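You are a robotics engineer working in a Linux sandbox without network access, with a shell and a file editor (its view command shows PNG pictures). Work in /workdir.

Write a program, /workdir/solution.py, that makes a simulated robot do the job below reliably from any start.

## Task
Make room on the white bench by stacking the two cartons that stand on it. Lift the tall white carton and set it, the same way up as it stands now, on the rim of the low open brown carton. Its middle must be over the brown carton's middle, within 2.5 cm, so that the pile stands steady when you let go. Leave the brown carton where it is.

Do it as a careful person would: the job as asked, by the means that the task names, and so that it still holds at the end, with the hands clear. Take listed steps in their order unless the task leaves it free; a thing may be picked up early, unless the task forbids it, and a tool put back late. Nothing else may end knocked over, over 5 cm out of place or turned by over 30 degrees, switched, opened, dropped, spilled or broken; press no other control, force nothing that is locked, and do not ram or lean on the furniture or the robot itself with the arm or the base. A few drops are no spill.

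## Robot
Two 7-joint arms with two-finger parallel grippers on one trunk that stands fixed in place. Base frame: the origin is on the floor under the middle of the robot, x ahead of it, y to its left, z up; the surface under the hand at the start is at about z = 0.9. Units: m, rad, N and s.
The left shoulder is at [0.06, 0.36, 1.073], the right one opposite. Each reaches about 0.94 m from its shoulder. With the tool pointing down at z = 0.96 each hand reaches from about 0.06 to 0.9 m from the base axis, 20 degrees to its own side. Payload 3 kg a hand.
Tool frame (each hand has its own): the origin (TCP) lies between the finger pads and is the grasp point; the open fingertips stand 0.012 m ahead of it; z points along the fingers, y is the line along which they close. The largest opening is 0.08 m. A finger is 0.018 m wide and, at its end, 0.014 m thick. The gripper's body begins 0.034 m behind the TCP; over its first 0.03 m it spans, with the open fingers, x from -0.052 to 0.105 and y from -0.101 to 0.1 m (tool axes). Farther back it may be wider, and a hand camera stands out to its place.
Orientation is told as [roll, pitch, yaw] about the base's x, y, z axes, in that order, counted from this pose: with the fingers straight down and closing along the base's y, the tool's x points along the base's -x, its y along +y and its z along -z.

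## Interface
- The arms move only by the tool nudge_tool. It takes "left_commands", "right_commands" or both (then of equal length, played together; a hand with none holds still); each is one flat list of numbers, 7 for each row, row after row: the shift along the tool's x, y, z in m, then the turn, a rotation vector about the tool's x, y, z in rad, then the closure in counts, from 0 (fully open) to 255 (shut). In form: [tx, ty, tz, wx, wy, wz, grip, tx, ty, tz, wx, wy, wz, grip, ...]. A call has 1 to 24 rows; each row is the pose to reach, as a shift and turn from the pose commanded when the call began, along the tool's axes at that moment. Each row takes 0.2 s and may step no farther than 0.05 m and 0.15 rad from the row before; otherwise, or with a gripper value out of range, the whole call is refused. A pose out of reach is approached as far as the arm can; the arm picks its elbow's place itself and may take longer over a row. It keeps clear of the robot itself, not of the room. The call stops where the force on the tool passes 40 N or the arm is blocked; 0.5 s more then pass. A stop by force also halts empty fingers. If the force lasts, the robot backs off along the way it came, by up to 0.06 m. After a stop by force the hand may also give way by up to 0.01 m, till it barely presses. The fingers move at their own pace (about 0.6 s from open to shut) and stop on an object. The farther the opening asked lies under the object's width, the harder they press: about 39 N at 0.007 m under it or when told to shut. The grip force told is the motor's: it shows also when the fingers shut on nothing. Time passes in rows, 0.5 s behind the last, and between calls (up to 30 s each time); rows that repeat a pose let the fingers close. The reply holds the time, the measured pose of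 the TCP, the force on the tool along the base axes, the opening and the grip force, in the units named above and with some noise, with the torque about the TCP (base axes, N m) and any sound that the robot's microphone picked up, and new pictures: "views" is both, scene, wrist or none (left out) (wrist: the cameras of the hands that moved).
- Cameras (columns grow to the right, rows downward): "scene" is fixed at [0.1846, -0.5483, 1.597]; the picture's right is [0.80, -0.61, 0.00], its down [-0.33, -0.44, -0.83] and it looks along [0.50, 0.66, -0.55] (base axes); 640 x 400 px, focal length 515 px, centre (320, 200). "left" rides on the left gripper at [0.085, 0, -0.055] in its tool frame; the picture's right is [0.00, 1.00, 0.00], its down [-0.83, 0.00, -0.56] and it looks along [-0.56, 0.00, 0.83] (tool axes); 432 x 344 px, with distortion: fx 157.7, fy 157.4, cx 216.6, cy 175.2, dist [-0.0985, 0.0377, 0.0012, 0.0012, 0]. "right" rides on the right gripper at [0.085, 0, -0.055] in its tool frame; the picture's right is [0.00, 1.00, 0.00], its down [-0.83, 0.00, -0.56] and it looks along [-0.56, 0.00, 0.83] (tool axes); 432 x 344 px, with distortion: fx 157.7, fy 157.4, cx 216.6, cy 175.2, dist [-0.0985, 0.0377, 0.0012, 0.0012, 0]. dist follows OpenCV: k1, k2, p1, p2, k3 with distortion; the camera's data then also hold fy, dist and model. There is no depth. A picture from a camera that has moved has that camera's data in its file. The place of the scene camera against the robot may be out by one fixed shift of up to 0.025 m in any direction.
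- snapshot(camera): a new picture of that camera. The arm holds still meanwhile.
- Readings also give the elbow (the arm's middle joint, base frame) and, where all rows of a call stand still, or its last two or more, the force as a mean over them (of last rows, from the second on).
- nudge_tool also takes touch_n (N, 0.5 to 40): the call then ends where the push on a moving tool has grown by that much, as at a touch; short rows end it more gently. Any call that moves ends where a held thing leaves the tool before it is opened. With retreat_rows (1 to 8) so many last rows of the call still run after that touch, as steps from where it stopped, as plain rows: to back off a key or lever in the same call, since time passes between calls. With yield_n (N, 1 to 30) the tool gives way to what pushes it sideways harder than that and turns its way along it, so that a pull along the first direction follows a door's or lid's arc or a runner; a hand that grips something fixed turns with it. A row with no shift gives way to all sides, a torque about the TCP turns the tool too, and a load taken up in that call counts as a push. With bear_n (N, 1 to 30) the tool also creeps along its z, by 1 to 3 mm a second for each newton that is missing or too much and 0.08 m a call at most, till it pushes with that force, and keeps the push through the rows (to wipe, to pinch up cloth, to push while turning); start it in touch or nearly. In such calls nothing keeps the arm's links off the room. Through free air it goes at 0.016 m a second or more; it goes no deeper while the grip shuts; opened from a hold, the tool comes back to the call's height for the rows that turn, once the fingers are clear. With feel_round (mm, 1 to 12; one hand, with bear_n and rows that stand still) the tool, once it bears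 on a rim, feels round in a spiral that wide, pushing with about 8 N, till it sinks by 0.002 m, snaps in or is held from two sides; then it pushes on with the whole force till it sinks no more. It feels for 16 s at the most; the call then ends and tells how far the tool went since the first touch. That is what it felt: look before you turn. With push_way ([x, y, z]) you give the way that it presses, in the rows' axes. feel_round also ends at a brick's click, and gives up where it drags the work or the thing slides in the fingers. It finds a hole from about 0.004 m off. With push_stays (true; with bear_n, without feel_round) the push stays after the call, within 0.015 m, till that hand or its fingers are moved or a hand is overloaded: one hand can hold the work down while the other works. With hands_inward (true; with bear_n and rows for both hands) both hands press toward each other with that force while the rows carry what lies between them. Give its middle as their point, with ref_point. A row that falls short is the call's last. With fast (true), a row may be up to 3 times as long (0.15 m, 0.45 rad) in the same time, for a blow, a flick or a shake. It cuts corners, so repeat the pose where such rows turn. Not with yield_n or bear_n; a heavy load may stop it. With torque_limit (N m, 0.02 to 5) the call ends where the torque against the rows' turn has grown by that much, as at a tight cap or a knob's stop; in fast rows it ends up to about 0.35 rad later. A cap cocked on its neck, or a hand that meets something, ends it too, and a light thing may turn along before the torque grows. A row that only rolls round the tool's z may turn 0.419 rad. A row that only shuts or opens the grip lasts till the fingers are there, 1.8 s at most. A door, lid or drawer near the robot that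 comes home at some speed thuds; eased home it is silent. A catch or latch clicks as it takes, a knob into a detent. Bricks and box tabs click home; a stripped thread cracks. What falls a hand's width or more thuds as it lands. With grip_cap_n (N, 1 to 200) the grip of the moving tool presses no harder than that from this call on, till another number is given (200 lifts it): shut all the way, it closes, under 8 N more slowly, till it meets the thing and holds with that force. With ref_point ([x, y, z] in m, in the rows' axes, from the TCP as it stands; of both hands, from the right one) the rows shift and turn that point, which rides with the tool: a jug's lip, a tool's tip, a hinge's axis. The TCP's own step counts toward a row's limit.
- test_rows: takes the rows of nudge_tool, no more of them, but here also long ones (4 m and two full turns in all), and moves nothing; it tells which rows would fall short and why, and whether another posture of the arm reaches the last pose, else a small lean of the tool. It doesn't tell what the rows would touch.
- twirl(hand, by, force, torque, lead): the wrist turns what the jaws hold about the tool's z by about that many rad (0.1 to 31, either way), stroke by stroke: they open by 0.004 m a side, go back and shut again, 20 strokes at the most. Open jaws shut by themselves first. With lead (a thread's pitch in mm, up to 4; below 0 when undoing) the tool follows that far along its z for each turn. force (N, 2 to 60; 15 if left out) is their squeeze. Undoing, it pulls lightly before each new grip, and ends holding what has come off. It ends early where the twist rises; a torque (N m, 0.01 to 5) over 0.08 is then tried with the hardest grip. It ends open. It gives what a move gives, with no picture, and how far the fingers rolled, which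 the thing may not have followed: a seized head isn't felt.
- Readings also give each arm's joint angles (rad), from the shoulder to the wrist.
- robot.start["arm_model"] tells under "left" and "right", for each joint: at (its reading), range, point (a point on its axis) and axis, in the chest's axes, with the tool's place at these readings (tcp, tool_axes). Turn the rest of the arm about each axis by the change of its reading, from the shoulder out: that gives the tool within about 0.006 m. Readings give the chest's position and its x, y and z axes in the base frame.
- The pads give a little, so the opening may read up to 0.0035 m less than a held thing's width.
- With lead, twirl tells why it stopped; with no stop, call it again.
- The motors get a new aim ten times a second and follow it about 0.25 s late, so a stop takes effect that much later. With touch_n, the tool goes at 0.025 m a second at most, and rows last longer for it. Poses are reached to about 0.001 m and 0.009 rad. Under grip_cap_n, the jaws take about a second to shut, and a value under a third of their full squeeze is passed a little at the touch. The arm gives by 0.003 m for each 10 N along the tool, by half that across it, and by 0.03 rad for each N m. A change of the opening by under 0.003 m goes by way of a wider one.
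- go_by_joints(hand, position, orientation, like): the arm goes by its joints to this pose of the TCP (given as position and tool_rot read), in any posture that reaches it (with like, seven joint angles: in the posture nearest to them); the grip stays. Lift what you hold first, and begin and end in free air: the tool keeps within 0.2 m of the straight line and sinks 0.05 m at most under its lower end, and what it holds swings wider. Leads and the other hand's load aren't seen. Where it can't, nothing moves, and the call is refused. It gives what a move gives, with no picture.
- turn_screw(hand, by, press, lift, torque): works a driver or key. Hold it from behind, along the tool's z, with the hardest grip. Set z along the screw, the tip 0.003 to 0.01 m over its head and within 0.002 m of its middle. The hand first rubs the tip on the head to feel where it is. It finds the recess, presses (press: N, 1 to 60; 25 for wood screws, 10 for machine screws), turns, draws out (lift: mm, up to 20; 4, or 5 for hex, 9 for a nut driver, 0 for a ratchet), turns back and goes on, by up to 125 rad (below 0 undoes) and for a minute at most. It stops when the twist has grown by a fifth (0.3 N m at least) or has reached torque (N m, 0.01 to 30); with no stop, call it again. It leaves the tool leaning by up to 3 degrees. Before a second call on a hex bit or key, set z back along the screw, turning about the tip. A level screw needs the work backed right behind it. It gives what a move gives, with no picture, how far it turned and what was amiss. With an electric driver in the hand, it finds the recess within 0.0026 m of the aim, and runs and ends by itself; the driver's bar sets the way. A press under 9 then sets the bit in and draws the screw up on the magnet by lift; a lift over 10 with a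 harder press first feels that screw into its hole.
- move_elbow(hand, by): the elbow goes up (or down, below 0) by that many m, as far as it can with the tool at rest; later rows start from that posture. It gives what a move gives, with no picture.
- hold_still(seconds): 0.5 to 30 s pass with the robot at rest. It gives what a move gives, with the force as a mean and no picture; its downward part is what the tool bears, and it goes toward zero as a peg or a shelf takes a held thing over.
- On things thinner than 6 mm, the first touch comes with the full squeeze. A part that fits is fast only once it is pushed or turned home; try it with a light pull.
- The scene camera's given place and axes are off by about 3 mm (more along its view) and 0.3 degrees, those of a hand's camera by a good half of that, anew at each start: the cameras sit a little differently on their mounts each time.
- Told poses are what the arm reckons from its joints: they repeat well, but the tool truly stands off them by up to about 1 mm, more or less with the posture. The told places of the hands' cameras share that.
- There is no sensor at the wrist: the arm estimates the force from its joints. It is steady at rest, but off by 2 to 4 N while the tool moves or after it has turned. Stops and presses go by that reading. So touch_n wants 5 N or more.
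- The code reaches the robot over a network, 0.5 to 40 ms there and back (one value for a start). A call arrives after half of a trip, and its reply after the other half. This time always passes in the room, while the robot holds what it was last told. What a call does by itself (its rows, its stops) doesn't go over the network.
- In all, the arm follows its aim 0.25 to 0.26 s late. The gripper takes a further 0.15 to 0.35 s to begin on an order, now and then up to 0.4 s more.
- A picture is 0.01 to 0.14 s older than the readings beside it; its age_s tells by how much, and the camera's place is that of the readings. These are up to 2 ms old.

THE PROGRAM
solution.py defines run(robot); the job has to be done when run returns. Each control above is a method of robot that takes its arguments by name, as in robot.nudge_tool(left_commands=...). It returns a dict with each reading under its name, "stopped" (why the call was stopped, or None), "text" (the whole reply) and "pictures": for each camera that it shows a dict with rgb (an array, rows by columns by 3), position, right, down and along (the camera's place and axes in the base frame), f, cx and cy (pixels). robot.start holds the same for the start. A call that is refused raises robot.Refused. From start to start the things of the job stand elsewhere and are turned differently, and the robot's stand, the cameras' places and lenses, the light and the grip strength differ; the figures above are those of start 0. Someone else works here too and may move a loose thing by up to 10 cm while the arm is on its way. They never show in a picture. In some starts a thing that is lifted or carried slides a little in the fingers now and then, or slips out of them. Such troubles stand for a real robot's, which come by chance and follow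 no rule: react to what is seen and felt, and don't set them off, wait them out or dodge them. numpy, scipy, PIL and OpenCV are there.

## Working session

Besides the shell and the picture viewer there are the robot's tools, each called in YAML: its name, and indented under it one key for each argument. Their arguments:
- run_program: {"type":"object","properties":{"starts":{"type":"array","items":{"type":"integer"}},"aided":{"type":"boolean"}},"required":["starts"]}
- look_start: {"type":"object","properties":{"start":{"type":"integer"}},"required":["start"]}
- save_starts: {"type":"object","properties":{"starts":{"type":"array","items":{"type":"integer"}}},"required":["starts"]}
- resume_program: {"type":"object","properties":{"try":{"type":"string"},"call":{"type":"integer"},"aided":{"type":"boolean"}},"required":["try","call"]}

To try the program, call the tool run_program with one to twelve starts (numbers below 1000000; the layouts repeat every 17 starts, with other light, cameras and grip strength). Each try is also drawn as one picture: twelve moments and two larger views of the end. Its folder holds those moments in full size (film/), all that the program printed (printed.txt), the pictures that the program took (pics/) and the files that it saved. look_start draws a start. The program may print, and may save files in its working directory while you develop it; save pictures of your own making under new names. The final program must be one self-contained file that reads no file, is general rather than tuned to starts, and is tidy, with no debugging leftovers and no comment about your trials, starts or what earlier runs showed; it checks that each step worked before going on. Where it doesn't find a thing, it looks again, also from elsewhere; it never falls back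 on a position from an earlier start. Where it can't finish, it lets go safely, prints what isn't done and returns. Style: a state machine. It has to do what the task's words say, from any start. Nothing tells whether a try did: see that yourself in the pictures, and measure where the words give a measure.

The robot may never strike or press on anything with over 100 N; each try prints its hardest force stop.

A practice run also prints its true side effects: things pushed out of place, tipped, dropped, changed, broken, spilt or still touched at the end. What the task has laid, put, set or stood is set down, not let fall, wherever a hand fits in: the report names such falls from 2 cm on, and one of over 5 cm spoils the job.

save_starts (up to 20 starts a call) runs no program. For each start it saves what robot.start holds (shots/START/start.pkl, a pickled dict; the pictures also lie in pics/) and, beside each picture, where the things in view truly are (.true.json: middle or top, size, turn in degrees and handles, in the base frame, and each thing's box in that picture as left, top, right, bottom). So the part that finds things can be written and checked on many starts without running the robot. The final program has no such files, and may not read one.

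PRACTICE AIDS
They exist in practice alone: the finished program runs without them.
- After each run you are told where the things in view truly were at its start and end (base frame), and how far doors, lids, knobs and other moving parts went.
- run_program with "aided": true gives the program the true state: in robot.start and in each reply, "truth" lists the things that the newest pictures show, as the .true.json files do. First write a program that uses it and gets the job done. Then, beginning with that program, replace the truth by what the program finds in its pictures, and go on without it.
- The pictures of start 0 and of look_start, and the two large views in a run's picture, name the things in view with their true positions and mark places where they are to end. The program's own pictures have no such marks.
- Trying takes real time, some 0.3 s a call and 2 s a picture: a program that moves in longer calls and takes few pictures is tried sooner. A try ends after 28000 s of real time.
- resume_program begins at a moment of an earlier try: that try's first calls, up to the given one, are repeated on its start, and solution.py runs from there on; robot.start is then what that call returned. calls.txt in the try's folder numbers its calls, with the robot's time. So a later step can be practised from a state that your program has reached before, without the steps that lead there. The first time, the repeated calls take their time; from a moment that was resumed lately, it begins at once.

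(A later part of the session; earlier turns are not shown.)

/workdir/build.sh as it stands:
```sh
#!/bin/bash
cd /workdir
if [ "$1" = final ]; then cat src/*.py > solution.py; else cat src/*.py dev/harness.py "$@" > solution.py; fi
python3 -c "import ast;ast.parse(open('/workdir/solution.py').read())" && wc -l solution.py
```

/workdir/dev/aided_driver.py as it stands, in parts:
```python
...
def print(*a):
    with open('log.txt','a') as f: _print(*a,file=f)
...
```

run_program:
  starts: [2011,3517,4099,5233,6841,7459,8123,9377,12345,54321]

```text
start 2011: the program ran to its end; ended at 57 s after 79 calls; force stops 0; side effects: none; picture: runs/022_start2011/film.png
truly, at the start (base frame, m): narrow parts carton middle [0.566, -0.144, 1.009], turned 132.0 degrees; small carton middle [0.579, 0.181, 0.94], turned 177.0 degrees; direction switch middle [0.744, 0.382, 1.133], turned to -12.0 degrees (shut -12.0, open 12.0); cordless screwdriver middle [0.767, 0.383, 1.055], turned -90.0 degrees; foam block middle [0.617, -0.098, 1.006], turned 132.0 degrees; black screw middle [0.53, 0.365, 0.907], turned 175.0 degrees; black screw middle [0.544, 0.376, 0.907], turned 175.0 degrees; black screw middle [0.516, 0.362, 0.907], turned 8.0 degrees; steel dish middle [0.521, 0.375, 0.91], turned -90.0 degrees; test button middle [0.595, 0.495, 0.948], slid to -0.0 (shut 0.0, open 0.003); black screw middle [0.525, 0.39, 0.907], turned 177.0 degrees; black screw middle [0.506, 0.383, 0.907], turned 165.0 degrees
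truly, at the end (base frame, m): narrow parts carton middle [0.579, 0.184, 1.089], turned 132.0 degrees; small carton middle [0.58, 0.181, 0.94], turned 177.0 degrees; foam block middle [0.63, 0.23, 1.086], turned 132.0 degrees; direction switch middle [0.744, 0.382, 1.133], turned to -12.0 degrees (shut -12.0, open 12.0)
truly, parts that move: direction switch turns from -12 (shut) to 12 (open) degrees: -12 at the start, -12 to -12 on the way, -12 at the end; test button slides from 0 (shut) to 3 (open) mm: -0 at the start, -0 to -0 on the way, -0 at the end; conveyor roller turns from 0 (shut) to 360 (open) degrees: 0 at the start, 0 to 0 on the way, 0 at the end; spray bottle trigger turns from 0 (shut) to 20 (open) degrees: -0 at the start, -0 to -0 on the way, -0 at the end; conveyor roller turns from 0 (shut) to 360 (open) degrees: 0 at the start, 0 to 0 on the way, 0 at the end; red earthing clip turns from 0 (shut) to 75 (open) degrees: 0 at the start, 0 to 0 on the way, 0 at the end; conveyor roller turns from 0 (shut) to 360 (open) degrees: 0 at the start, 0 to 0 on the way, 0 at the end; conveyor roller turns from 0 (shut) to 360 (open) degrees: 0 at the start, 0 to 0 on the way, 0 at the end
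The white carton stands on the brown one, 1 mm from its middle.

start 3517: the program ran to its end; ended at 67 s after 81 calls; force stops 0; side effects: none; picture: runs/022_start3517/film.png
truly, at the start (base frame, m): narrow parts carton middle [0.745, -0.143, 1.009], turned 51.0 degrees; small carton middle [0.665, 0.173, 0.94], turned 80.0 degrees; direction switch middle [0.744, 0.432, 1.133], turned to -12.0 degrees (shut -12.0, open 12.0); foam block middle [0.798, -0.186, 1.006], turned 51.0 degrees; cordless screwdriver middle [0.767, 0.433, 1.055], turned -90.0 degrees; black screw middle [0.607, 0.433, 0.907], turned 165.0 degrees; steel dish middle [0.622, 0.425, 0.91], turned -90.0 degrees; torque arm cord middle [0.703, -0.532, 1.443]; black screw middle [0.626, 0.44, 0.907], turned 177.0 degrees; conveyor roller middle [0.633, -0.31, 0.881], turned to 0.0 degrees (shut 0.0, open 360.0)
truly, at the end (base frame, m): narrow parts carton middle [0.665, 0.173, 1.089], turned 82.0 degrees; small carton middle [0.666, 0.173, 0.94], turned 80.0 degrees; torque arm cord middle [0.703, -0.532, 1.443]; foam block middle [0.733, 0.163, 1.086], turned 82.0 degrees; direction switch middle [0.744, 0.432, 1.133], turned to -12.0 degrees (shut -12.0, open 12.0)
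truly, parts that move: direction switch turns from -12 (shut) to 12 (open) degrees: -12 at the start, -12 to -12 on the way, -12 at the end; conveyor roller turns from 0 (shut) to 360 (open) degrees: 0 at the start, 0 to 0 on the way, 0 at the end; conveyor roller turns from 0 (shut) to 360 (open) degrees: 0 at the start, 0 to 0 on the way, 0 at the end; tare button slides from 0 (shut) to 2 (open) mm: -0 at the start, -0 to -0 on the way, -0 at the end; conveyor roller turns from 0 (shut) to 360 (open) degrees: 0 at the start, 0 to 0 on the way, 0 at the end; spray bottle trigger turns from 0 (shut) to 20 (open) degrees: -0 at the start, -0 to -0 on the way, -0 at the end; conveyor roller turns from 0 (shut) to 360 (open) degrees: 0 at the start, 0 to 0 on the way, 0 at the end; conveyor roller turns from 0 (shut) to 360 (open) degrees: 0 at the start, 0 to 0 on the way, 0 at the end
The white carton stands on the brown one, 6 mm from its middle.

start 4099: the program ran to its end; ended at 157 s after 166 calls; force stops 0; side effects: none; picture: runs/022_start4099/film.png
truly, at the start (base frame, m): narrow parts carton middle [0.643, -0.133, 1.009], turned -3.0 degrees; small carton middle [0.564, 0.176, 0.94], turned -122.0 degrees; foam block middle [0.639, -0.202, 1.006], turned -3.0 degrees; direction switch middle [0.744, 0.382, 1.133], turned to -12.0 degrees (shut -12.0, open 12.0); cordless screwdriver middle [0.767, 0.383, 1.055], turned -90.0 degrees; steel dish middle [0.66, 0.375, 0.91], turned -90.0 degrees; torque arm cord middle [0.703, -0.582, 1.443]
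truly, at the end (base frame, m): narrow parts carton middle [0.56, 0.176, 1.089], turned 4.0 degrees; small carton middle [0.564, 0.175, 0.94], turned -122.0 degrees; foam block middle [0.545, 0.11, 1.086], turned 8.0 degrees; direction switch middle [0.744, 0.382, 1.133], turned to -12.0 degrees (shut -12.0, open 12.0); torque arm cord middle [0.703, -0.582, 1.443]
truly, parts that move: direction switch turns from -12 (shut) to 12 (open) degrees: -12 at the start, -12 to -12 on the way, -12 at the end; conveyor roller turns from 0 (shut) to 360 (open) degrees: 0 at the start, 0 to 0 on the way, 0 at the end; red earthing clip turns from 0 (shut) to 75 (open) degrees: 0 at the start, 0 to 0 on the way, 0 at the end; conveyor roller turns from 0 (shut) to 360 (open) degrees: 0 at the start, 0 to 0 on the way, 0 at the end; spray bottle trigger turns from 0 (shut) to 20 (open) degrees: -0 at the start, -0 to -0 on the way, -0 at the end; green earthing clip turns from 0 (shut) to 75 (open) degrees: 0 at the start, 0 to 0 on the way, 0 at the end; conveyor roller turns from 0 (shut) to 360 (open) degrees: 0 at the start, 0 to 0 on the way, 0 at the end; conveyor roller turns from 0 (shut) to 360 (open) degrees: 0 at the start, 0 to 0 on the way, 0 at the end
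The white carton stands on the brown one, 2 mm from its middle.

start 5233: the program ran to its end; ended at 61 s after 81 calls; force stops 0; side effects: none; picture: runs/022_start5233/film.png
truly, at the start (base frame, m): narrow parts carton middle [0.51, -0.193, 1.009], turned -60.0 degrees; small carton middle [0.601, 0.126, 0.94], turned -156.0 degrees; foam block middle [0.451, -0.228, 1.006], turned -60.0 degrees; conveyor roller middle [0.441, -0.41, 0.881], turned to 0.0 degrees (shut 0.0, open 360.0); direction switch middle [0.794, 0.332, 1.133], turned to -12.0 degrees (shut -12.0, open 12.0); conveyor roller middle [0.441, -0.461, 0.881], turned to 0.0 degrees (shut 0.0, open 360.0)
truly, at the end (base frame, m): narrow parts carton middle [0.599, 0.127, 1.089], turned -90.0 degrees; small carton middle [0.6, 0.126, 0.94], turned -157.0 degrees; foam block middle [0.531, 0.127, 1.086], turned -90.0 degrees
truly, parts that move: conveyor roller turns from 0 (shut) to 360 (open) degrees: 0 at the start, 0 to 0 on the way, 0 at the end; direction switch turns from -12 (shut) to 12 (open) degrees: -12 at the start, -12 to -12 on the way, -12 at the end; conveyor roller turns from 0 (shut) to 360 (open) degrees: 0 at the start, 0 to 0 on the way, 0 at the end; conveyor roller turns from 0 (shut) to 360 (open) degrees: 0 at the start, 0 to 0 on the way, 0 at the end; conveyor roller turns from 0 (shut) to 360 (open) degrees: 0 at the start, 0 to 0 on the way, 0 at the end; conveyor roller turns from 0 (shut) to 360 (open) degrees: 0 at the start, 0 to 0 on the way, 0 at the end; conveyor roller turns from 0 (shut) to 360 (open) degrees: 0 at the start, 0 to 0 on the way, 0 at the end; red earthing clip turns from 0 (shut) to 75 (open) degrees: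 0 at the start, 0 to 0 on the way, 0 at the end
The white carton stands on the brown one, 2 mm from its middle.

start 6841: the program ran to its end; ended at 63 s after 81 calls; force stops 0; side effects: none; picture: runs/022_start6841/film.png
truly, at the start (base frame, m): narrow parts carton middle [0.608, -0.249, 1.009], turned 14.0 degrees; small carton middle [0.609, 0.097, 0.94], turned -56.0 degrees; foam block middle [0.625, -0.316, 1.006], turned 14.0 degrees; conveyor roller middle [0.683, -0.41, 0.881], turned to 0.0 degrees (shut 0.0, open 360.0); red earthing clip middle [0.821, -0.669, 1.222], turned to 0.0 degrees (shut 0.0, open 75.0); conveyor roller middle [0.683, -0.461, 0.881], turned to 0.0 degrees (shut 0.0, open 360.0); conveyor roller middle [0.441, -0.41, 0.881], turned to 0.0 degrees (shut 0.0, open 360.0); conveyor roller middle [0.683, -0.512, 0.881], turned to 0.0 degrees (shut 0.0, open 360.0); conveyor roller middle [0.441, -0.461, 0.881], turned to 0.0 degrees (shut 0.0, open 360.0); conveyor roller middle [0.441, -0.512, 0.881], turned to 0.0 degrees (shut 0.0, open 360.0); conveyor roller middle [0.683, -0.562, 0.881], turned to 0.0 degrees (shut 0.0, open 360.0); conveyor roller middle [0.441, -0.562, 0.881], turned to 0.0 degrees (shut 0.0, open 360.0); conveyor roller middle [0.683, -0.613, 0.881], turned to 0.0 degrees (shut 0.0, open 360.0)
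truly, at the end (base frame, m): narrow parts carton middle [0.608, 0.093, 1.089], turned 15.0 degrees; small carton middle [0.609, 0.097, 0.94], turned -56.0 degrees; foam block middle [0.624, 0.027, 1.086], turned 14.0 degrees
truly, parts that move: conveyor roller turns from 0 (shut) to 360 (open) degrees: 0 at the start, 0 to 0 on the way, 0 at the end; red earthing clip turns from 0 (shut) to 75 (open) degrees: 0 at the start, 0 to 0 on the way, 0 at the end; conveyor roller turns from 0 (shut) to 360 (open) degrees: 0 at the start, 0 to 0 on the way, 0 at the end; conveyor roller turns from 0 (shut) to 360 (open) degrees: 0 at the start, 0 to 0 on the way, 0 at the end; conveyor roller turns from 0 (shut) to 360 (open) degrees: 0 at the start, 0 to 0 on the way, 0 at the end; conveyor roller turns from 0 (shut) to 360 (open) degrees: 0 at the start, 0 to 0 on the way, 0 at the end; conveyor roller turns from 0 (shut) to 360 (open) degrees: 0 at the start, 0 to 0 on the way, 0 at the end; conveyor roller turns from 0 (shut) to 360 (open) degrees: 0 at the start, 0 to 0 on the way, 0 at the end
The white carton stands on the brown one, 1 mm from its middle.

start 7459: the program ran to its end; ended at 63 s after 83 calls; force stops 0; side effects: none; picture: runs/022_start7459/film.png
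truly, at the start (base frame, m): narrow parts carton middle [0.572, -0.129, 1.009], turned -175.0 degrees; small carton middle [0.618, 0.2, 0.94], turned 144.0 degrees; foam block middle [0.566, -0.061, 1.006], turned -175.0 degrees
truly, at the end (base frame, m): narrow parts carton middle [0.618, 0.208, 1.089], turned 170.0 degrees; small carton middle [0.618, 0.2, 0.94], turned 144.0 degrees; foam block middle [0.629, 0.273, 1.086], turned 170.0 degrees
truly, parts that move: conveyor roller turns from 0 (shut) to 360 (open) degrees: 0 at the start, 0 to 0 on the way, 0 at the end; conveyor roller turns from 0 (shut) to 360 (open) degrees: 0 at the start, 0 to 0 on the way, 0 at the end; conveyor roller turns from 0 (shut) to 360 (open) degrees: 0 at the start, 0 to 0 on the way, 0 at the end; conveyor roller turns from 0 (shut) to 360 (open) degrees: 0 at the start, 0 to 0 on the way, 0 at the end; conveyor roller turns from 0 (shut) to 360 (open) degrees: 0 at the start, 0 to 0 on the way, 0 at the end; conveyor roller turns from 0 (shut) to 360 (open) degrees: 0 at the start, 0 to 0 on the way, 0 at the end; conveyor roller turns from 0 (shut) to 360 (open) degrees: 0 at the start, 0 to 0 on the way, 0 at the end; conveyor roller turns from 0 (shut) to 360 (open) degrees: 0 at the start, 0 to 0 on the way, 0 at the end
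The white carton stands on the brown one, 1 mm from its middle.

start 8123: the program ran to its end; ended at 66 s after 79 calls; force stops 0; side effects: none; picture: runs/022_start8123/film.png
truly, at the start (base frame, m): narrow parts carton middle [0.51, -0.193, 1.009], turned -60.0 degrees; small carton middle [0.601, 0.126, 0.94], turned -156.0 degrees; foam block middle [0.451, -0.228, 1.006], turned -60.0 degrees; direction switch middle [0.794, 0.332, 1.133], turned to -12.0 degrees (shut -12.0, open 12.0); steel dish middle [0.502, 0.325, 0.91], turned -90.0 degrees
truly, at the end (base frame, m): narrow parts carton middle [0.597, 0.13, 1.089], turned -119.0 degrees; small carton middle [0.601, 0.126, 0.94], turned -156.0 degrees; foam block middle [0.538, 0.163, 1.086], turned -119.0 degrees
truly, parts that move: direction switch turns from -12 (shut) to 12 (open) degrees: -12 at the start, -12 to -12 on the way, -12 at the end; conveyor roller turns from 0 (shut) to 360 (open) degrees: 0 at the start, 0 to 0 on the way, 0 at the end; conveyor roller turns from 0 (shut) to 360 (open) degrees: 0 at the start, 0 to 0 on the way, 0 at the end; conveyor roller turns from 0 (shut) to 360 (open) degrees: 0 at the start, 0 to 0 on the way, 0 at the end; conveyor roller turns from 0 (shut) to 360 (open) degrees: 0 at the start, 0 to 0 on the way, 0 at the end; conveyor roller turns from 0 (shut) to 360 (open) degrees: 0 at the start, 0 to 0 on the way, 0 at the end; spray bottle trigger turns from 0 (shut) to 20 (open) degrees: -0 at the start, -0 to -0 on the way, -0 at the end; conveyor roller turns from 0 (shut) to 360 (open) degrees: 0 at the start, 0 to 0 on the way, 0 at the end
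The white carton stands on the brown one, 3 mm from its middle.

start 9377: the program ran to its end; ended at 69 s after 88 calls; force stops 0; side effects: none; picture: runs/022_start9377/film.png
truly, at the start (base frame, m): narrow parts carton middle [0.446, -0.131, 1.009], turned -178.0 degrees; small carton middle [0.759, 0.138, 0.94], turned 89.0 degrees; foam block middle [0.443, -0.062, 1.006], turned -178.0 degrees; direction switch middle [0.794, 0.432, 1.133], turned to -12.0 degrees (shut -12.0, open 12.0); conveyor roller middle [0.683, -0.31, 0.881], turned to 0.0 degrees (shut 0.0, open 360.0); conveyor roller middle [0.683, -0.361, 0.881], turned to 0.0 degrees (shut 0.0, open 360.0); conveyor roller middle [0.441, -0.31, 0.881], turned to 0.0 degrees (shut 0.0, open 360.0); conveyor roller middle [0.683, -0.412, 0.881], turned to 0.0 degrees (shut 0.0, open 360.0); conveyor roller middle [0.441, -0.361, 0.881], turned to 0.0 degrees (shut 0.0, open 360.0); red earthing clip middle [0.821, -0.569, 1.222], turned to 0.0 degrees (shut 0.0, open 75.0); cordless screwdriver middle [0.817, 0.433, 1.055], turned -90.0 degrees; black screw middle [0.64, 0.36, 0.907], turned 8.0 degrees; spray bottle trigger middle [1.023, -0.19, 1.125], turned to -0.0 degrees (shut 0.0, open 20.0); black screw middle [0.654, 0.363, 0.907], turned 175.0 degrees; steel dish middle [0.645, 0.373, 0.91], turned -90.0 degrees; conveyor roller middle [0.441, -0.412, 0.881], turned to 0.0 degrees (shut 0.0, open 360.0)
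truly, at the end (base frame, m): narrow parts carton middle [0.761, 0.142, 1.089], turned 167.0 degrees; small carton middle [0.76, 0.139, 0.94], turned 89.0 degrees
truly, parts that move: direction switch turns from -12 (shut) to 12 (open) degrees: -12 at the start, -12 to -12 on the way, -12 at the end; conveyor roller turns from 0 (shut) to 360 (open) degrees: 0 at the start, 0 to 0 on the way, 0 at the end; conveyor roller turns from 0 (shut) to 360 (open) degrees: 0 at the start, 0 to 0 on the way, 0 at the end; conveyor roller turns from 0 (shut) to 360 (open) degrees: 0 at the start, 0 to 0 on the way, 0 at the end; conveyor roller turns from 0 (shut) to 360 (open) degrees: 0 at the start, 0 to 0 on the way, 0 at the end; conveyor roller turns from 0 (shut) to 360 (open) degrees: 0 at the start, 0 to 0 on the way, 0 at the end; red earthing clip turns from 0 (shut) to 75 (open) degrees: 0 at the start, 0 to 0 on the way, 0 at the end; spray bottle trigger turns from 0 (shut) to 20 (open) degrees: -0 at the start, -0 to -0 on the way, -0 at the end
The white carton stands on the brown one, 1 mm from its middle.

start 12345: the program ran to its end; ended at 74 s after 83 calls; force stops 0; side effects: none; picture: runs/022_start12345/film.png
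truly, at the start (base frame, m): narrow parts carton middle [0.742, -0.163, 1.009], turned 18.0 degrees; small carton middle [0.604, 0.184, 0.94], turned 110.0 degrees; foam block middle [0.763, -0.229, 1.006], turned 18.0 degrees; black screw middle [0.598, 0.383, 0.907], turned 165.0 degrees; steel dish middle [0.613, 0.375, 0.91], turned -90.0 degrees; direction switch middle [0.844, 0.382, 1.133], turned to -12.0 degrees (shut -12.0, open 12.0); black screw middle [0.617, 0.39, 0.907], turned 177.0 degrees; black screw middle [0.636, 0.376, 0.907], turned 175.0 degrees; conveyor roller middle [0.491, -0.36, 0.881], turned to 0.0 degrees (shut 0.0, open 360.0); conveyor roller middle [0.491, -0.411, 0.881], turned to 0.0 degrees (shut 0.0, open 360.0); conveyor roller middle [0.733, -0.36, 0.881], turned to 0.0 degrees (shut 0.0, open 360.0); red earthing clip middle [0.871, -0.619, 1.222], turned to 0.0 degrees (shut 0.0, open 75.0); conveyor roller middle [0.491, -0.462, 0.881], turned to 0.0 degrees (shut 0.0, open 360.0)
truly, at the end (base frame, m): narrow parts carton middle [0.606, 0.186, 1.089], turned 18.0 degrees; small carton middle [0.605, 0.183, 0.94], turned 110.0 degrees; foam block middle [0.627, 0.121, 1.086], turned 18.0 degrees
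truly, parts that move: direction switch turns from -12 (shut) to 12 (open) degrees: -12 at the start, -12 to -12 on the way, -12 at the end; conveyor roller turns from 0 (shut) to 360 (open) degrees: 0 at the start, 0 to 0 on the way, 0 at the end; conveyor roller turns from 0 (shut) to 360 (open) degrees: 0 at the start, 0 to 0 on the way, 0 at the end; conveyor roller turns from 0 (shut) to 360 (open) degrees: 0 at the start, 0 to 0 on the way, 0 at the end; red earthing clip turns from 0 (shut) to 75 (open) degrees: 0 at the start, 0 to 0 on the way, 0 at the end; conveyor roller turns from 0 (shut) to 360 (open) degrees: 0 at the start, 0 to 0 on the way, 0 at the end; spray bottle trigger turns from 0 (shut) to 20 (open) degrees: -0 at the start, -0 to -0 on the way, -0 at the end; conveyor roller turns from 0 (shut) to 360 (open) degrees: 0 at the start, 0 to 0 on the way, 0 at the end
The white carton stands on the brown one, 2 mm from its middle.

start 54321: the program ran to its end; ended at 71 s after 88 calls; force stops 0; side effects: none; picture: runs/022_start54321/film.png
truly, at the start (base frame, m): narrow parts carton middle [0.633, -0.104, 1.009], turned -44.0 degrees; small carton middle [0.583, 0.213, 0.94], turned 151.0 degrees; foam block middle [0.585, -0.154, 1.006], turned -44.0 degrees; direction switch middle [0.844, 0.432, 1.133], turned to -12.0 degrees (shut -12.0, open 12.0); cordless screwdriver middle [0.867, 0.433, 1.055], turned -90.0 degrees; black screw middle [0.512, 0.415, 0.907], turned 175.0 degrees; black screw middle [0.498, 0.412, 0.907], turned 8.0 degrees; black screw middle [0.526, 0.426, 0.907], turned 175.0 degrees; steel dish middle [0.503, 0.425, 0.91], turned -90.0 degrees; black screw middle [0.507,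 0.44, 0.907], turned 177.0 degrees; black screw middle [0.488, 0.433, 0.907], turned 165.0 degrees; conveyor roller middle [0.491, -0.31, 0.881], turned to 0.0 degrees (shut 0.0, open 360.0); test button middle [0.695, 0.545, 0.948], slid to -0.0 (shut 0.0, open 0.003); conveyor roller middle [0.491, -0.361, 0.881], turned to 0.0 degrees (shut 0.0, open 360.0)
truly, at the end (base frame, m): narrow parts carton middle [0.579, 0.211, 1.089], turned -12.0 degrees; small carton middle [0.583, 0.21, 0.94], turned 151.0 degrees; foam block middle [0.563, 0.146, 1.086], turned -13.0 degrees
truly, parts that move: direction switch turns from -12 (shut) to 12 (open) degrees: -12 at the start, -12 to -12 on the way, -12 at the end; conveyor roller turns from 0 (shut) to 360 (open) degrees: 0 at the start, 0 to 0 on the way, 0 at the end; test button slides from 0 (shut) to 3 (open) mm: -0 at the start, -0 to -0 on the way, -0 at the end; conveyor roller turns from 0 (shut) to 360 (open) degrees: 0 at the start, 0 to 0 on the way, 0 at the end; conveyor roller turns from 0 (shut) to 360 (open) degrees: 0 at the start, 0 to 0 on the way, 0 at the end; conveyor roller turns from 0 (shut) to 360 (open) degrees: 0 at the start, 0 to 0 on the way, 0 at the end; conveyor roller turns from 0 (shut) to 360 (open) degrees: 0 at the start, 0 to 0 on the way, 0 at the end; spray bottle trigger turns from 0 (shut) to 20 (open) degrees: -0 at the start, -0 to -0 on the way, -0 at the end
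The white carton stands on the brown one, 5 mm from its middle.
```

View /workdir/runs/022_start4099/film.png

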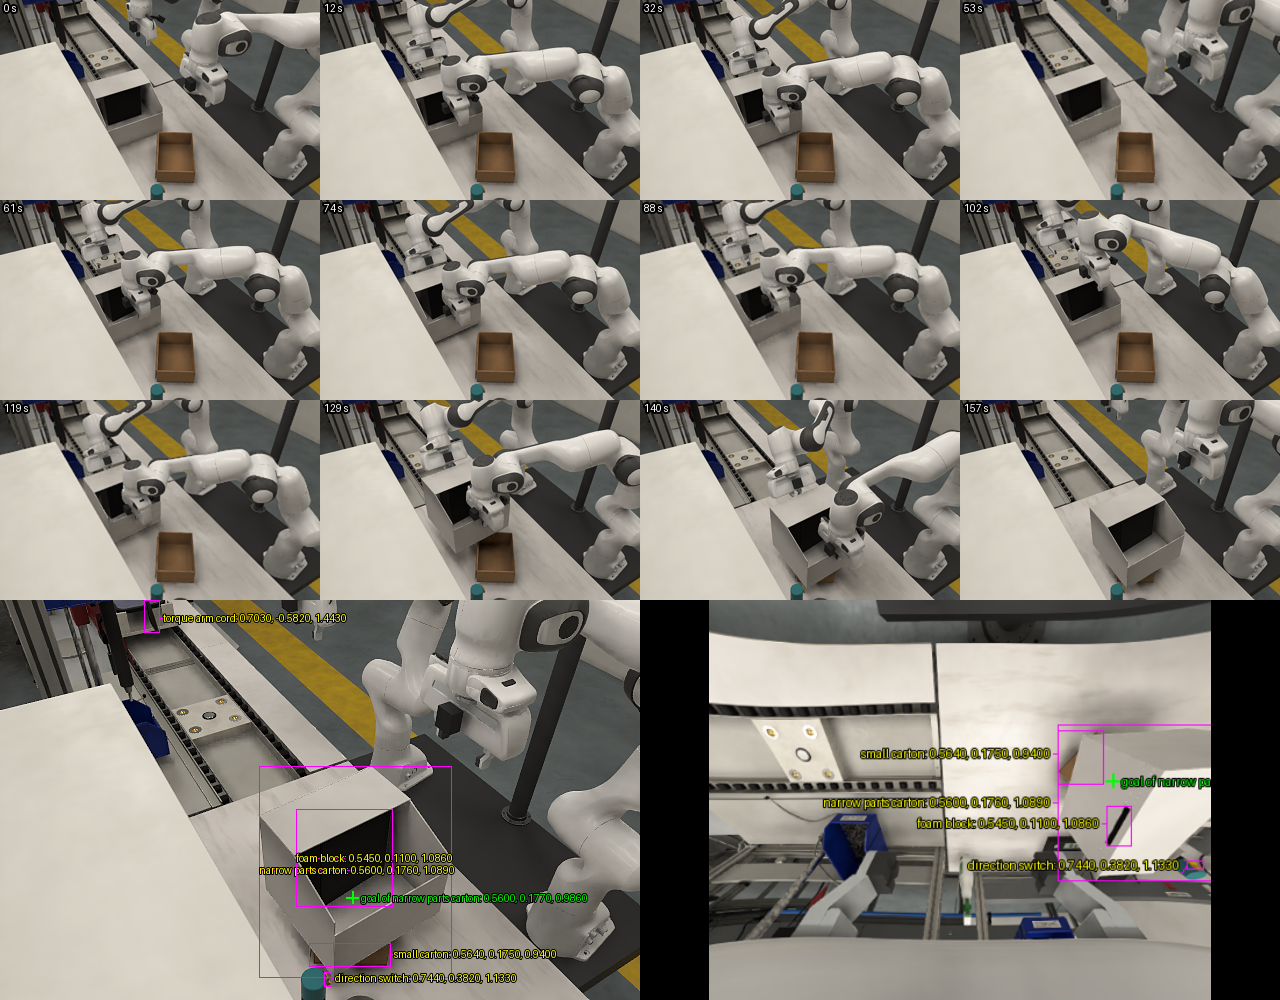

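```bash
cd /workdir; grep -v test_rows runs/022_start4099/calls.txt | awk '{printf "%s:%s:%s  ", $1,$2,substr($4,1,4)}'; echo; for d in runs/022_*; do echo -n "$(basename $d) $(grep -c hold_still $d/calls.txt); "; done; md5sum solution.py runs/022_start4099/solution.py
```

```text
1:1.4:nudg  2:1.4:snap  3:1.4:snap  4:1.4:snap  6:8.7:nudg  7:8.7:snap  8:8.7:snap  9:8.7:snap  10:11.9:nudg  11:11.9:snap  12:11.9:snap  13:12.0:snap  14:22.7:nudg  15:24.6:nudg  16:26.2:nudg  17:26.2:snap  18:26.2:snap  19:26.3:snap  21:32.2:nudg  22:32.2:snap  23:32.2:snap  24:32.3:snap  26:34.5:nudg  27:34.5:snap  28:34.5:snap  29:34.6:snap  31:36.9:nudg  32:37.9:hold  33:37.9:snap  34:37.9:snap  35:38.0:snap  36:42.6:nudg  37:44.1:nudg  38:45.9:nudg  39:47.2:nudg  40:47.2:snap  41:47.2:snap  42:47.3:snap  43:48.7:nudg  44:52.5:nudg  45:52.6:snap  46:52.6:snap  47:52.6:snap  49:57.6:nudg  50:57.6:snap  51:57.7:snap  52:57.7:snap  53:60.9:nudg  54:60.9:snap  55:61.0:snap  56:61.0:snap  57:64.7:nudg  58:66.4:nudg  59:67.9:nudg  60:67.9:snap  61:68.0:snap  62:68.0:snap  64:74.0:nudg  65:74.0:snap  66:74.1:snap  67:74.1:snap  69:76.4:nudg  70:76.4:snap  71:76.4:snap  72:76.5:snap  74:81.4:nudg  75:82.4:hold  76:82.4:snap  77:82.4:snap  78:82.5:snap  79:88.4:nudg  80:89.9:nudg  81:91.2:nudg  82:91.3:snap  83:91.3:snap  84:91.3:snap  85:93.0:nudg  86:96.3:nudg  87:96.3:snap  88:96.3:snap  89:96.4:snap  91:102.0:nudg  92:102.0:snap  93:102.0:snap  94:102.1:snap  95:105.2:nudg  96:105.2:snap  97:105.2:snap  98:105.3:snap  99:109.1:nudg  100:110.8:nudg  101:112.4:nudg  102:112.4:snap  103:112.4:snap  104:112.4:snap  106:119.0:nudg  107:119.0:snap  108:119.0:snap  109:119.0:snap  111:121.4:nudg  112:121.4:snap  113:121.4:snap  114:121.5:snap  116:123.8:nudg  117:123.8:snap  118:123.8:snap  119:123.9:snap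  121:126.6:nudg  122:126.6:snap  123:126.6:snap  124:126.7:snap  126:129.4:nudg  127:129.4:snap  128:129.4:snap  129:129.5:snap  131:132.1:nudg  132:132.2:snap  133:132.2:snap  134:132.2:snap  136:134.9:nudg  137:134.9:snap  138:134.9:snap  139:135.0:snap  141:137.2:nudg  142:137.2:snap  143:137.2:snap  144:137.3:snap  146:140.1:nudg  147:140.1:snap  148:140.1:snap  149:140.1:snap  150:142.5:nudg  151:144.2:nudg  152:145.6:nudg  153:145.6:snap  154:145.6:snap  155:145.6:snap  156:147.4:nudg  157:150.8:nudg  158:150.8:snap  159:150.8:snap  160:150.9:snap  162:153.9:nudg  163:153.9:snap  164:154.0:snap  165:154.0:snap  166:157.2:nudg  
022_start12345 0; 022_start2011 0; 022_start3517 0; 022_start4099 2; 022_start5233 0; 022_start54321 0; 022_start6841 0; 022_start7459 0; 022_start8123 0; 022_start9377 0; 4e30836ef5986a39e4e7e4f1ffd43c40  solution.py
4e30836ef5986a39e4e7e4f1ffd43c40  runs/022_start4099/solution.py
```

```bash
cd /workdir; ./build.sh
```

```text
1394 solution.py
```

run_program:
  starts: [4099]
  aided: true

```text
start 4099: the program ran to its end; ended at 75 s after 81 calls; force stops 0; side effects: none; picture: runs/023_start4099/film.png
truly, at the start (base frame, m): narrow parts carton middle [0.643, -0.133, 1.009], turned -3.0 degrees; small carton middle [0.564, 0.176, 0.94], turned -122.0 degrees; foam block middle [0.639, -0.202, 1.006], turned -3.0 degrees; direction switch middle [0.744, 0.382, 1.133], turned to -12.0 degrees (shut -12.0, open 12.0); cordless screwdriver middle [0.767, 0.383, 1.055], turned -90.0 degrees; steel dish middle [0.66, 0.375, 0.91], turned -90.0 degrees; torque arm cord middle [0.703, -0.582, 1.443]
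truly, at the end (base frame, m): narrow parts carton middle [0.562, 0.178, 1.089], turned -2.0 degrees; small carton middle [0.564, 0.175, 0.94], turned -122.0 degrees; foam block middle [0.559, 0.11, 1.086], turned -2.0 degrees; direction switch middle [0.744, 0.382, 1.133], turned to -12.0 degrees (shut -12.0, open 12.0); torque arm cord middle [0.703, -0.582, 1.443]
truly, parts that move: direction switch turns from -12 (shut) to 12 (open) degrees: -12 at the start, -12 to -12 on the way, -12 at the end; conveyor roller turns from 0 (shut) to 360 (open) degrees: 0 at the start, 0 to 0 on the way, 0 at the end; red earthing clip turns from 0 (shut) to 75 (open) degrees: 0 at the start, 0 to 0 on the way, 0 at the end; conveyor roller turns from 0 (shut) to 360 (open) degrees: 0 at the start, 0 to 0 on the way, 0 at the end; spray bottle trigger turns from 0 (shut) to 20 (open) degrees: -0 at the start, -0 to -0 on the way, -0 at the end; green earthing clip turns from 0 (shut) to 75 (open) degrees: 0 at the start, 0 to 0 on the way, 0 at the end; conveyor roller turns from 0 (shut) to 360 (open) degrees: 0 at the start, 0 to 0 on the way, 0 at the end; conveyor roller turns from 0 (shut) to 360 (open) degrees: 0 at the start, 0 to 0 on the way, 0 at the end
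The white carton stands on the brown one, 0 mm from its middle.
```

```bash
cd /workdir; cat > solution.py <<'EOF'
def run(robot):
    s = robot.start
    print(s["stopped"], {k: v for k, v in s.items() if "width" in k or "wrist_force" in k or "position" in k or "sound" in k or "heard" in k})
    r = robot.snapshot(camera="scene")
    print([(t["centre"], t["tilt"]) for t in r.get("truth", []) if t["name"] == "narrow parts carton"])
EOF
```

```text
(no output)
```

resume_program:
  try: "022_start4099"
  call: 31
  aided: true

```text
start 4099: the program ran to its end; ended at 37 s after 1 calls; force stops 0; side effects: parts carton was dropped, not set down; narrow parts carton was let fall 10 cm into its place; picture: runs/024_start4099/film.png
truly, at the start (base frame, m): narrow parts carton middle [0.643, -0.133, 1.009], turned -3.0 degrees; small carton middle [0.564, 0.176, 0.94], turned -122.0 degrees; foam block middle [0.639, -0.202, 1.006], turned -3.0 degrees; direction switch middle [0.744, 0.382, 1.133], turned to -12.0 degrees (shut -12.0, open 12.0); cordless screwdriver middle [0.767, 0.383, 1.055], turned -90.0 degrees; steel dish middle [0.66, 0.375, 0.91], turned -90.0 degrees; torque arm cord middle [0.703, -0.582, 1.443]
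truly, at the end (base frame, m): narrow parts carton middle [0.636, -0.168, 1.009], turned 2.0 degrees; small carton middle [0.564, 0.176, 0.94], turned -122.0 degrees; foam block middle [0.62, -0.232, 1.006], turned 8.0 degrees; spares bin middle [1.028, 0.0, 1.233], turned -90.0 degrees; torque arm cord middle [0.703, -0.582, 1.443]; green earthing clip middle [0.791, -0.638, 1.22], turned to 0.0 degrees (shut 0.0, open 75.0); direction switch middle [0.744, 0.382, 1.133], turned to -12.0 degrees (shut -12.0, open 12.0); cordless screwdriver middle [0.767, 0.383, 1.055], turned -90.0 degrees; parts scale middle [0.965, 0.18, 0.921], turned -90.0 degrees; spray bottle middle [1.01, -0.24, 1.035], turned 0.0 degrees
truly, parts that move: direction switch turns from -12 (shut) to 12 (open) degrees: -12 at the start, -12 to -12 on the way, -12 at the end; conveyor roller turns from 0 (shut) to 360 (open) degrees: 0 at the start, 0 to 0 on the way, 0 at the end; red earthing clip turns from 0 (shut) to 75 (open) degrees: 0 at the start, 0 to 0 on the way, 0 at the end; conveyor roller turns from 0 (shut) to 360 (open) degrees: 0 at the start, 0 to 0 on the way, 0 at the end; spray bottle trigger turns from 0 (shut) to 20 (open) degrees: -0 at the start, -0 to -0 on the way, -0 at the end; green earthing clip turns from 0 (shut) to 75 (open) degrees: 0 at the start, 0 to 0 on the way, 0 at the end; conveyor roller turns from 0 (shut) to 360 (open) degrees: 0 at the start, 0 to 0 on the way, 0 at the end; conveyor roller turns from 0 (shut) to 360 (open) degrees: 0 at the start, 0 to 0 on the way, 0 at the end
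None {'left_position': [0.6464, -0.0183, 1.126], 'left_wrist_force': [2.5, 0.8, -0.5], 'left_grip_width': 0.0, 'right_position': [0.6333, -0.2673, 1.2024], 'right_wrist_force': [1.8, -1.8, -0.4], 'right_grip_width': 0.0, 'chest position': [0.0002, -0.0001, 1.073]}
[([0.636, -0.168, 1.009], 0)]
```

resume_program:
  try: "022_start4099"
  call: 74
  aided: true

```text
start 4099: the program ran to its end; ended at 82 s after 1 calls; force stops 0; side effects: parts carton was dropped, not set down; narrow parts carton was let fall 10 cm into its place; picture: runs/025_start4099/film.png
truly, at the start (base frame, m): narrow parts carton middle [0.643, -0.133, 1.009], turned -3.0 degrees; small carton middle [0.564, 0.176, 0.94], turned -122.0 degrees; foam block middle [0.639, -0.202, 1.006], turned -3.0 degrees; direction switch middle [0.744, 0.382, 1.133], turned to -12.0 degrees (shut -12.0, open 12.0); cordless screwdriver middle [0.767, 0.383, 1.055], turned -90.0 degrees; steel dish middle [0.66, 0.375, 0.91], turned -90.0 degrees; torque arm cord middle [0.703, -0.582, 1.443]
truly, at the end (base frame, m): narrow parts carton middle [0.636, -0.176, 1.009], turned 1.0 degrees; small carton middle [0.564, 0.176, 0.94], turned -122.0 degrees; foam block middle [0.621, -0.24, 1.006], turned 7.0 degrees; tare button middle [0.884, 0.125, 0.936], slid to -0.0 (shut 0.0, open 0.002); green earthing clip middle [0.791, -0.638, 1.22], turned to 0.0 degrees (shut 0.0, open 75.0); spray bottle middle [1.01, -0.24, 1.035], turned 0.0 degrees; torque arm cord middle [0.703, -0.582, 1.443]; screw bin middle [0.83, -0.627, 1.005], turned -90.0 degrees; spares bin middle [1.028, 0.0, 1.233], turned -90.0 degrees; parts scale middle [0.965, 0.18, 0.921], turned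 -90.0 degrees
truly, parts that move: direction switch turns from -12 (shut) to 12 (open) degrees: -12 at the start, -12 to -12 on the way, -12 at the end; tare button slides from 0 (shut) to 2 (open) mm: -0 at the start, -0 to -0 on the way, -0 at the end; green earthing clip turns from 0 (shut) to 75 (open) degrees: 0 at the start, 0 to 0 on the way, 0 at the end; torque arm reach slides from 0 (shut) to 90 (open) mm: 0 at the start, 0 to 0 on the way, 0 at the end; torque arm carriage slides from 0 (shut) to 100 (open) mm: -0 at the start, -0 to -0 on the way, -0 at the end; conveyor roller turns from 0 (shut) to 360 (open) degrees: 0 at the start, 0 to 0 on the way, 0 at the end
stopped in row 1 (left hand): the held thing left the tool; the commanded pose is now the measured one {'left_position': [0.6319, -0.0508, 1.0726], 'left_wrist_force': [-2.6, -0.4, 0.0], 'left_grip_width': 0.0, 'right_position': [0.6384, -0.3014, 1.1488], 'right_wrist_force': [-1.3, -0.1, 0.4], 'right_grip_width': 0.0, 'chest position': [0.0004, -0.0001, 1.073]}
[([0.636, -0.176, 1.009], 0)]
```

```bash
cd /workdir; ./build.sh final; md5sum solution.py dev/final_v1.py
```

```text
1334 solution.py
4e30836ef5986a39e4e7e4f1ffd43c40  solution.py
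4e30836ef5986a39e4e7e4f1ffd43c40  dev/final_v1.py
```

run_program:
  starts: [777,90210,424242]

```text
start 777: the program ran to its end; ended at 63 s after 84 calls; force stops 0; side effects: none; picture: runs/026_start777/film.png
truly, at the start (base frame, m): narrow parts carton middle [0.459, -0.188, 1.009], turned 135.0 degrees; small carton middle [0.573, 0.166, 0.94], turned 117.0 degrees; foam block middle [0.508, -0.14, 1.006], turned 135.0 degrees; direction switch middle [0.794, 0.382, 1.133], turned to -12.0 degrees (shut -12.0, open 12.0); black screw middle [0.537, 0.383, 0.907], turned 165.0 degrees; steel dish middle [0.552, 0.375, 0.91], turned -90.0 degrees; black screw middle [0.556, 0.39, 0.907], turned 177.0 degrees; cordless screwdriver middle [0.817, 0.383, 1.055], turned -90.0 degrees; conveyor roller middle [0.441, -0.411, 0.881], turned to 0.0 degrees (shut 0.0, open 360.0); conveyor roller middle [0.683, -0.36, 0.881], turned to 0.0 degrees (shut 0.0, open 360.0); test button middle [0.645, 0.495, 0.948], slid to -0.0 (shut 0.0, open 0.003)
truly, at the end (base frame, m): narrow parts carton middle [0.573, 0.167, 1.089], turned 135.0 degrees; small carton middle [0.574, 0.167, 0.94], turned 118.0 degrees; foam block middle [0.622, 0.215, 1.086], turned 135.0 degrees
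truly, parts that move: direction switch turns from -12 (shut) to 12 (open) degrees: -12 at the start, -12 to -12 on the way, -12 at the end; conveyor roller turns from 0 (shut) to 360 (open) degrees: 0 at the start, 0 to 0 on the way, 0 at the end; conveyor roller turns from 0 (shut) to 360 (open) degrees: 0 at the start, 0 to 0 on the way, 0 at the end; test button slides from 0 (shut) to 3 (open) mm: -0 at the start, -0 to -0 on the way, -0 at the end; conveyor roller turns from 0 (shut) to 360 (open) degrees: 0 at the start, 0 to 0 on the way, 0 at the end; conveyor roller turns from 0 (shut) to 360 (open) degrees: 0 at the start, 0 to 0 on the way, 0 at the end; conveyor roller turns from 0 (shut) to 360 (open) degrees: 0 at the start, 0 to 0 on the way, 0 at the end; conveyor roller turns from 0 (shut) to 360 (open) degrees: 0 at the start, 0 to 0 on the way, 0 at the end
The white carton stands on the brown one, 4 mm from its middle.

start 90210: the program ran to its end; ended at 64 s after 76 calls; force stops 0; side effects: none; picture: runs/026_start90210/film.png
truly, at the start (base frame, m): narrow parts carton middle [0.6, -0.108, 1.009], turned 0.0 degrees; small carton middle [0.635, 0.151, 0.94], turned 21.0 degrees; foam block middle [0.6, -0.177, 1.006], turned 0.0 degrees; black screw middle [0.584, 0.362, 0.907], turned 8.0 degrees; black screw middle [0.598, 0.365, 0.907], turned 175.0 degrees; steel dish middle [0.589, 0.375, 0.91], turned -90.0 degrees; black screw middle [0.574, 0.383, 0.907], turned 165.0 degrees; black screw middle [0.612, 0.376, 0.907], turned 175.0 degrees; conveyor roller middle [0.441, -0.36, 0.881], turned to 0.0 degrees (shut 0.0, open 360.0); cordless screwdriver middle [0.817, 0.383, 1.055], turned -90.0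 degrees; conveyor roller middle [0.441, -0.411, 0.881], turned to 0.0 degrees (shut 0.0, open 360.0); conveyor roller middle [0.683, -0.36, 0.881], turned to 0.0 degrees (shut 0.0, open 360.0); conveyor roller middle [0.441, -0.462, 0.881], turned to 0.0 degrees (shut 0.0, open 360.0); test button middle [0.645, 0.495, 0.948], slid to -0.0 (shut 0.0, open 0.003); conveyor roller middle [0.683, -0.411, 0.881], turned to 0.0 degrees (shut 0.0, open 360.0)
truly, at the end (base frame, m): narrow parts carton middle [0.632, 0.145, 1.089], turned 0.0 degrees; small carton middle [0.635, 0.149, 0.94], turned 21.0 degrees; foam block middle [0.631, 0.076, 1.086], turned 0.0 degrees
truly, parts that move: conveyor roller turns from 0 (shut) to 360 (open) degrees: 0 at the start, 0 to 0 on the way, 0 at the end; conveyor roller turns from 0 (shut) to 360 (open) degrees: 0 at the start, 0 to 0 on the way, 0 at the end; conveyor roller turns from 0 (shut) to 360 (open) degrees: 0 at the start, 0 to 0 on the way, 0 at the end; conveyor roller turns from 0 (shut) to 360 (open) degrees: 0 at the start, 0 to 0 on the way, 0 at the end; test button slides from 0 (shut) to 3 (open) mm: -0 at the start, -0 to -0 on the way, -0 at the end; conveyor roller turns from 0 (shut) to 360 (open) degrees: 0 at the start, 0 to 0 on the way, 0 at the end; conveyor roller turns from 0 (shut) to 360 (open) degrees: 0 at the start, 0 to 0 on the way, 0 at the end; conveyor roller turns from 0 (shut) to 360 (open) degrees: 0 at the start, 0 to 0 on the way, 0 at the end
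The white carton stands on the brown one, 4 mm from its middle.

start 424242: the program ran to its end; ended at 72 s after 81 calls; force stops 0; side effects: none; picture: runs/026_start424242/film.png
truly, at the start (base frame, m): narrow parts carton middle [0.608, -0.249, 1.009], turned 14.0 degrees; small carton middle [0.609, 0.097, 0.94], turned -56.0 degrees; foam block middle [0.625, -0.316, 1.006], turned 14.0 degrees; direction switch middle [0.794, 0.332, 1.133], turned to -12.0 degrees (shut -12.0, open 12.0); torque arm cord middle [0.753, -0.632, 1.443]
truly, at the end (base frame, m): narrow parts carton middle [0.604, 0.094, 1.089], turned 15.0 degrees; small carton middle [0.609, 0.097, 0.94], turned -56.0 degrees; foam block middle [0.621, 0.028, 1.086], turned 15.0 degrees
truly, parts that move: direction switch turns from -12 (shut) to 12 (open) degrees: -12 at the start, -12 to -12 on the way, -12 at the end; red earthing clip turns from 0 (shut) to 75 (open) degrees: 0 at the start, 0 to 0 on the way, 0 at the end; conveyor roller turns from 0 (shut) to 360 (open) degrees: 0 at the start, 0 to 0 on the way, 0 at the end; conveyor roller turns from 0 (shut) to 360 (open) degrees: 0 at the start, 0 to 0 on the way, 0 at the end; conveyor roller turns from 0 (shut) to 360 (open) degrees: 0 at the start, 0 to 0 on the way, 0 at the end; conveyor roller turns from 0 (shut) to 360 (open) degrees: 0 at the start, 0 to 0 on the way, 0 at the end; conveyor roller turns from 0 (shut) to 360 (open) degrees: 0 at the start, 0 to 0 on the way, 0 at the end; spray bottle trigger turns from 0 (shut) to 20 (open) degrees: -0 at the start, -0 to -0 on the way, -0 at the end
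The white carton stands on the brown one, 0 mm from its middle.
```

```bash
cd /workdir; for d in runs/026_*; do echo "$(basename $d) holds $(grep -c hold_still $d/calls.txt) $(md5sum < $d/solution.py)"; done; md5sum solution.py; tail -12 solution.py
```

```text
026_start424242 holds 0 4e30836ef5986a39e4e7e4f1ffd43c40  -
026_start777 holds 0 4e30836ef5986a39e4e7e4f1ffd43c40  -
026_start90210 holds 0 4e30836ef5986a39e4e7e4f1ffd43c40  -
4e30836ef5986a39e4e7e4f1ffd43c40  solution.py
        """Returns the state from which to end with the hands clear."""
        self.failure = reason
        return self.lay_down if self.grips and SHUT in self.arms.closure.values() else None


def run(robot):
    job = Job(robot)
    job.run()
    if job.failure:
        print(f"Not done: the white carton is not known to stand centred on the brown one, as {job.failure}.")
    else:
        print(f"The white carton stands on the brown one, {job.offset() * 1000:.0f} mm from its middle.")
```

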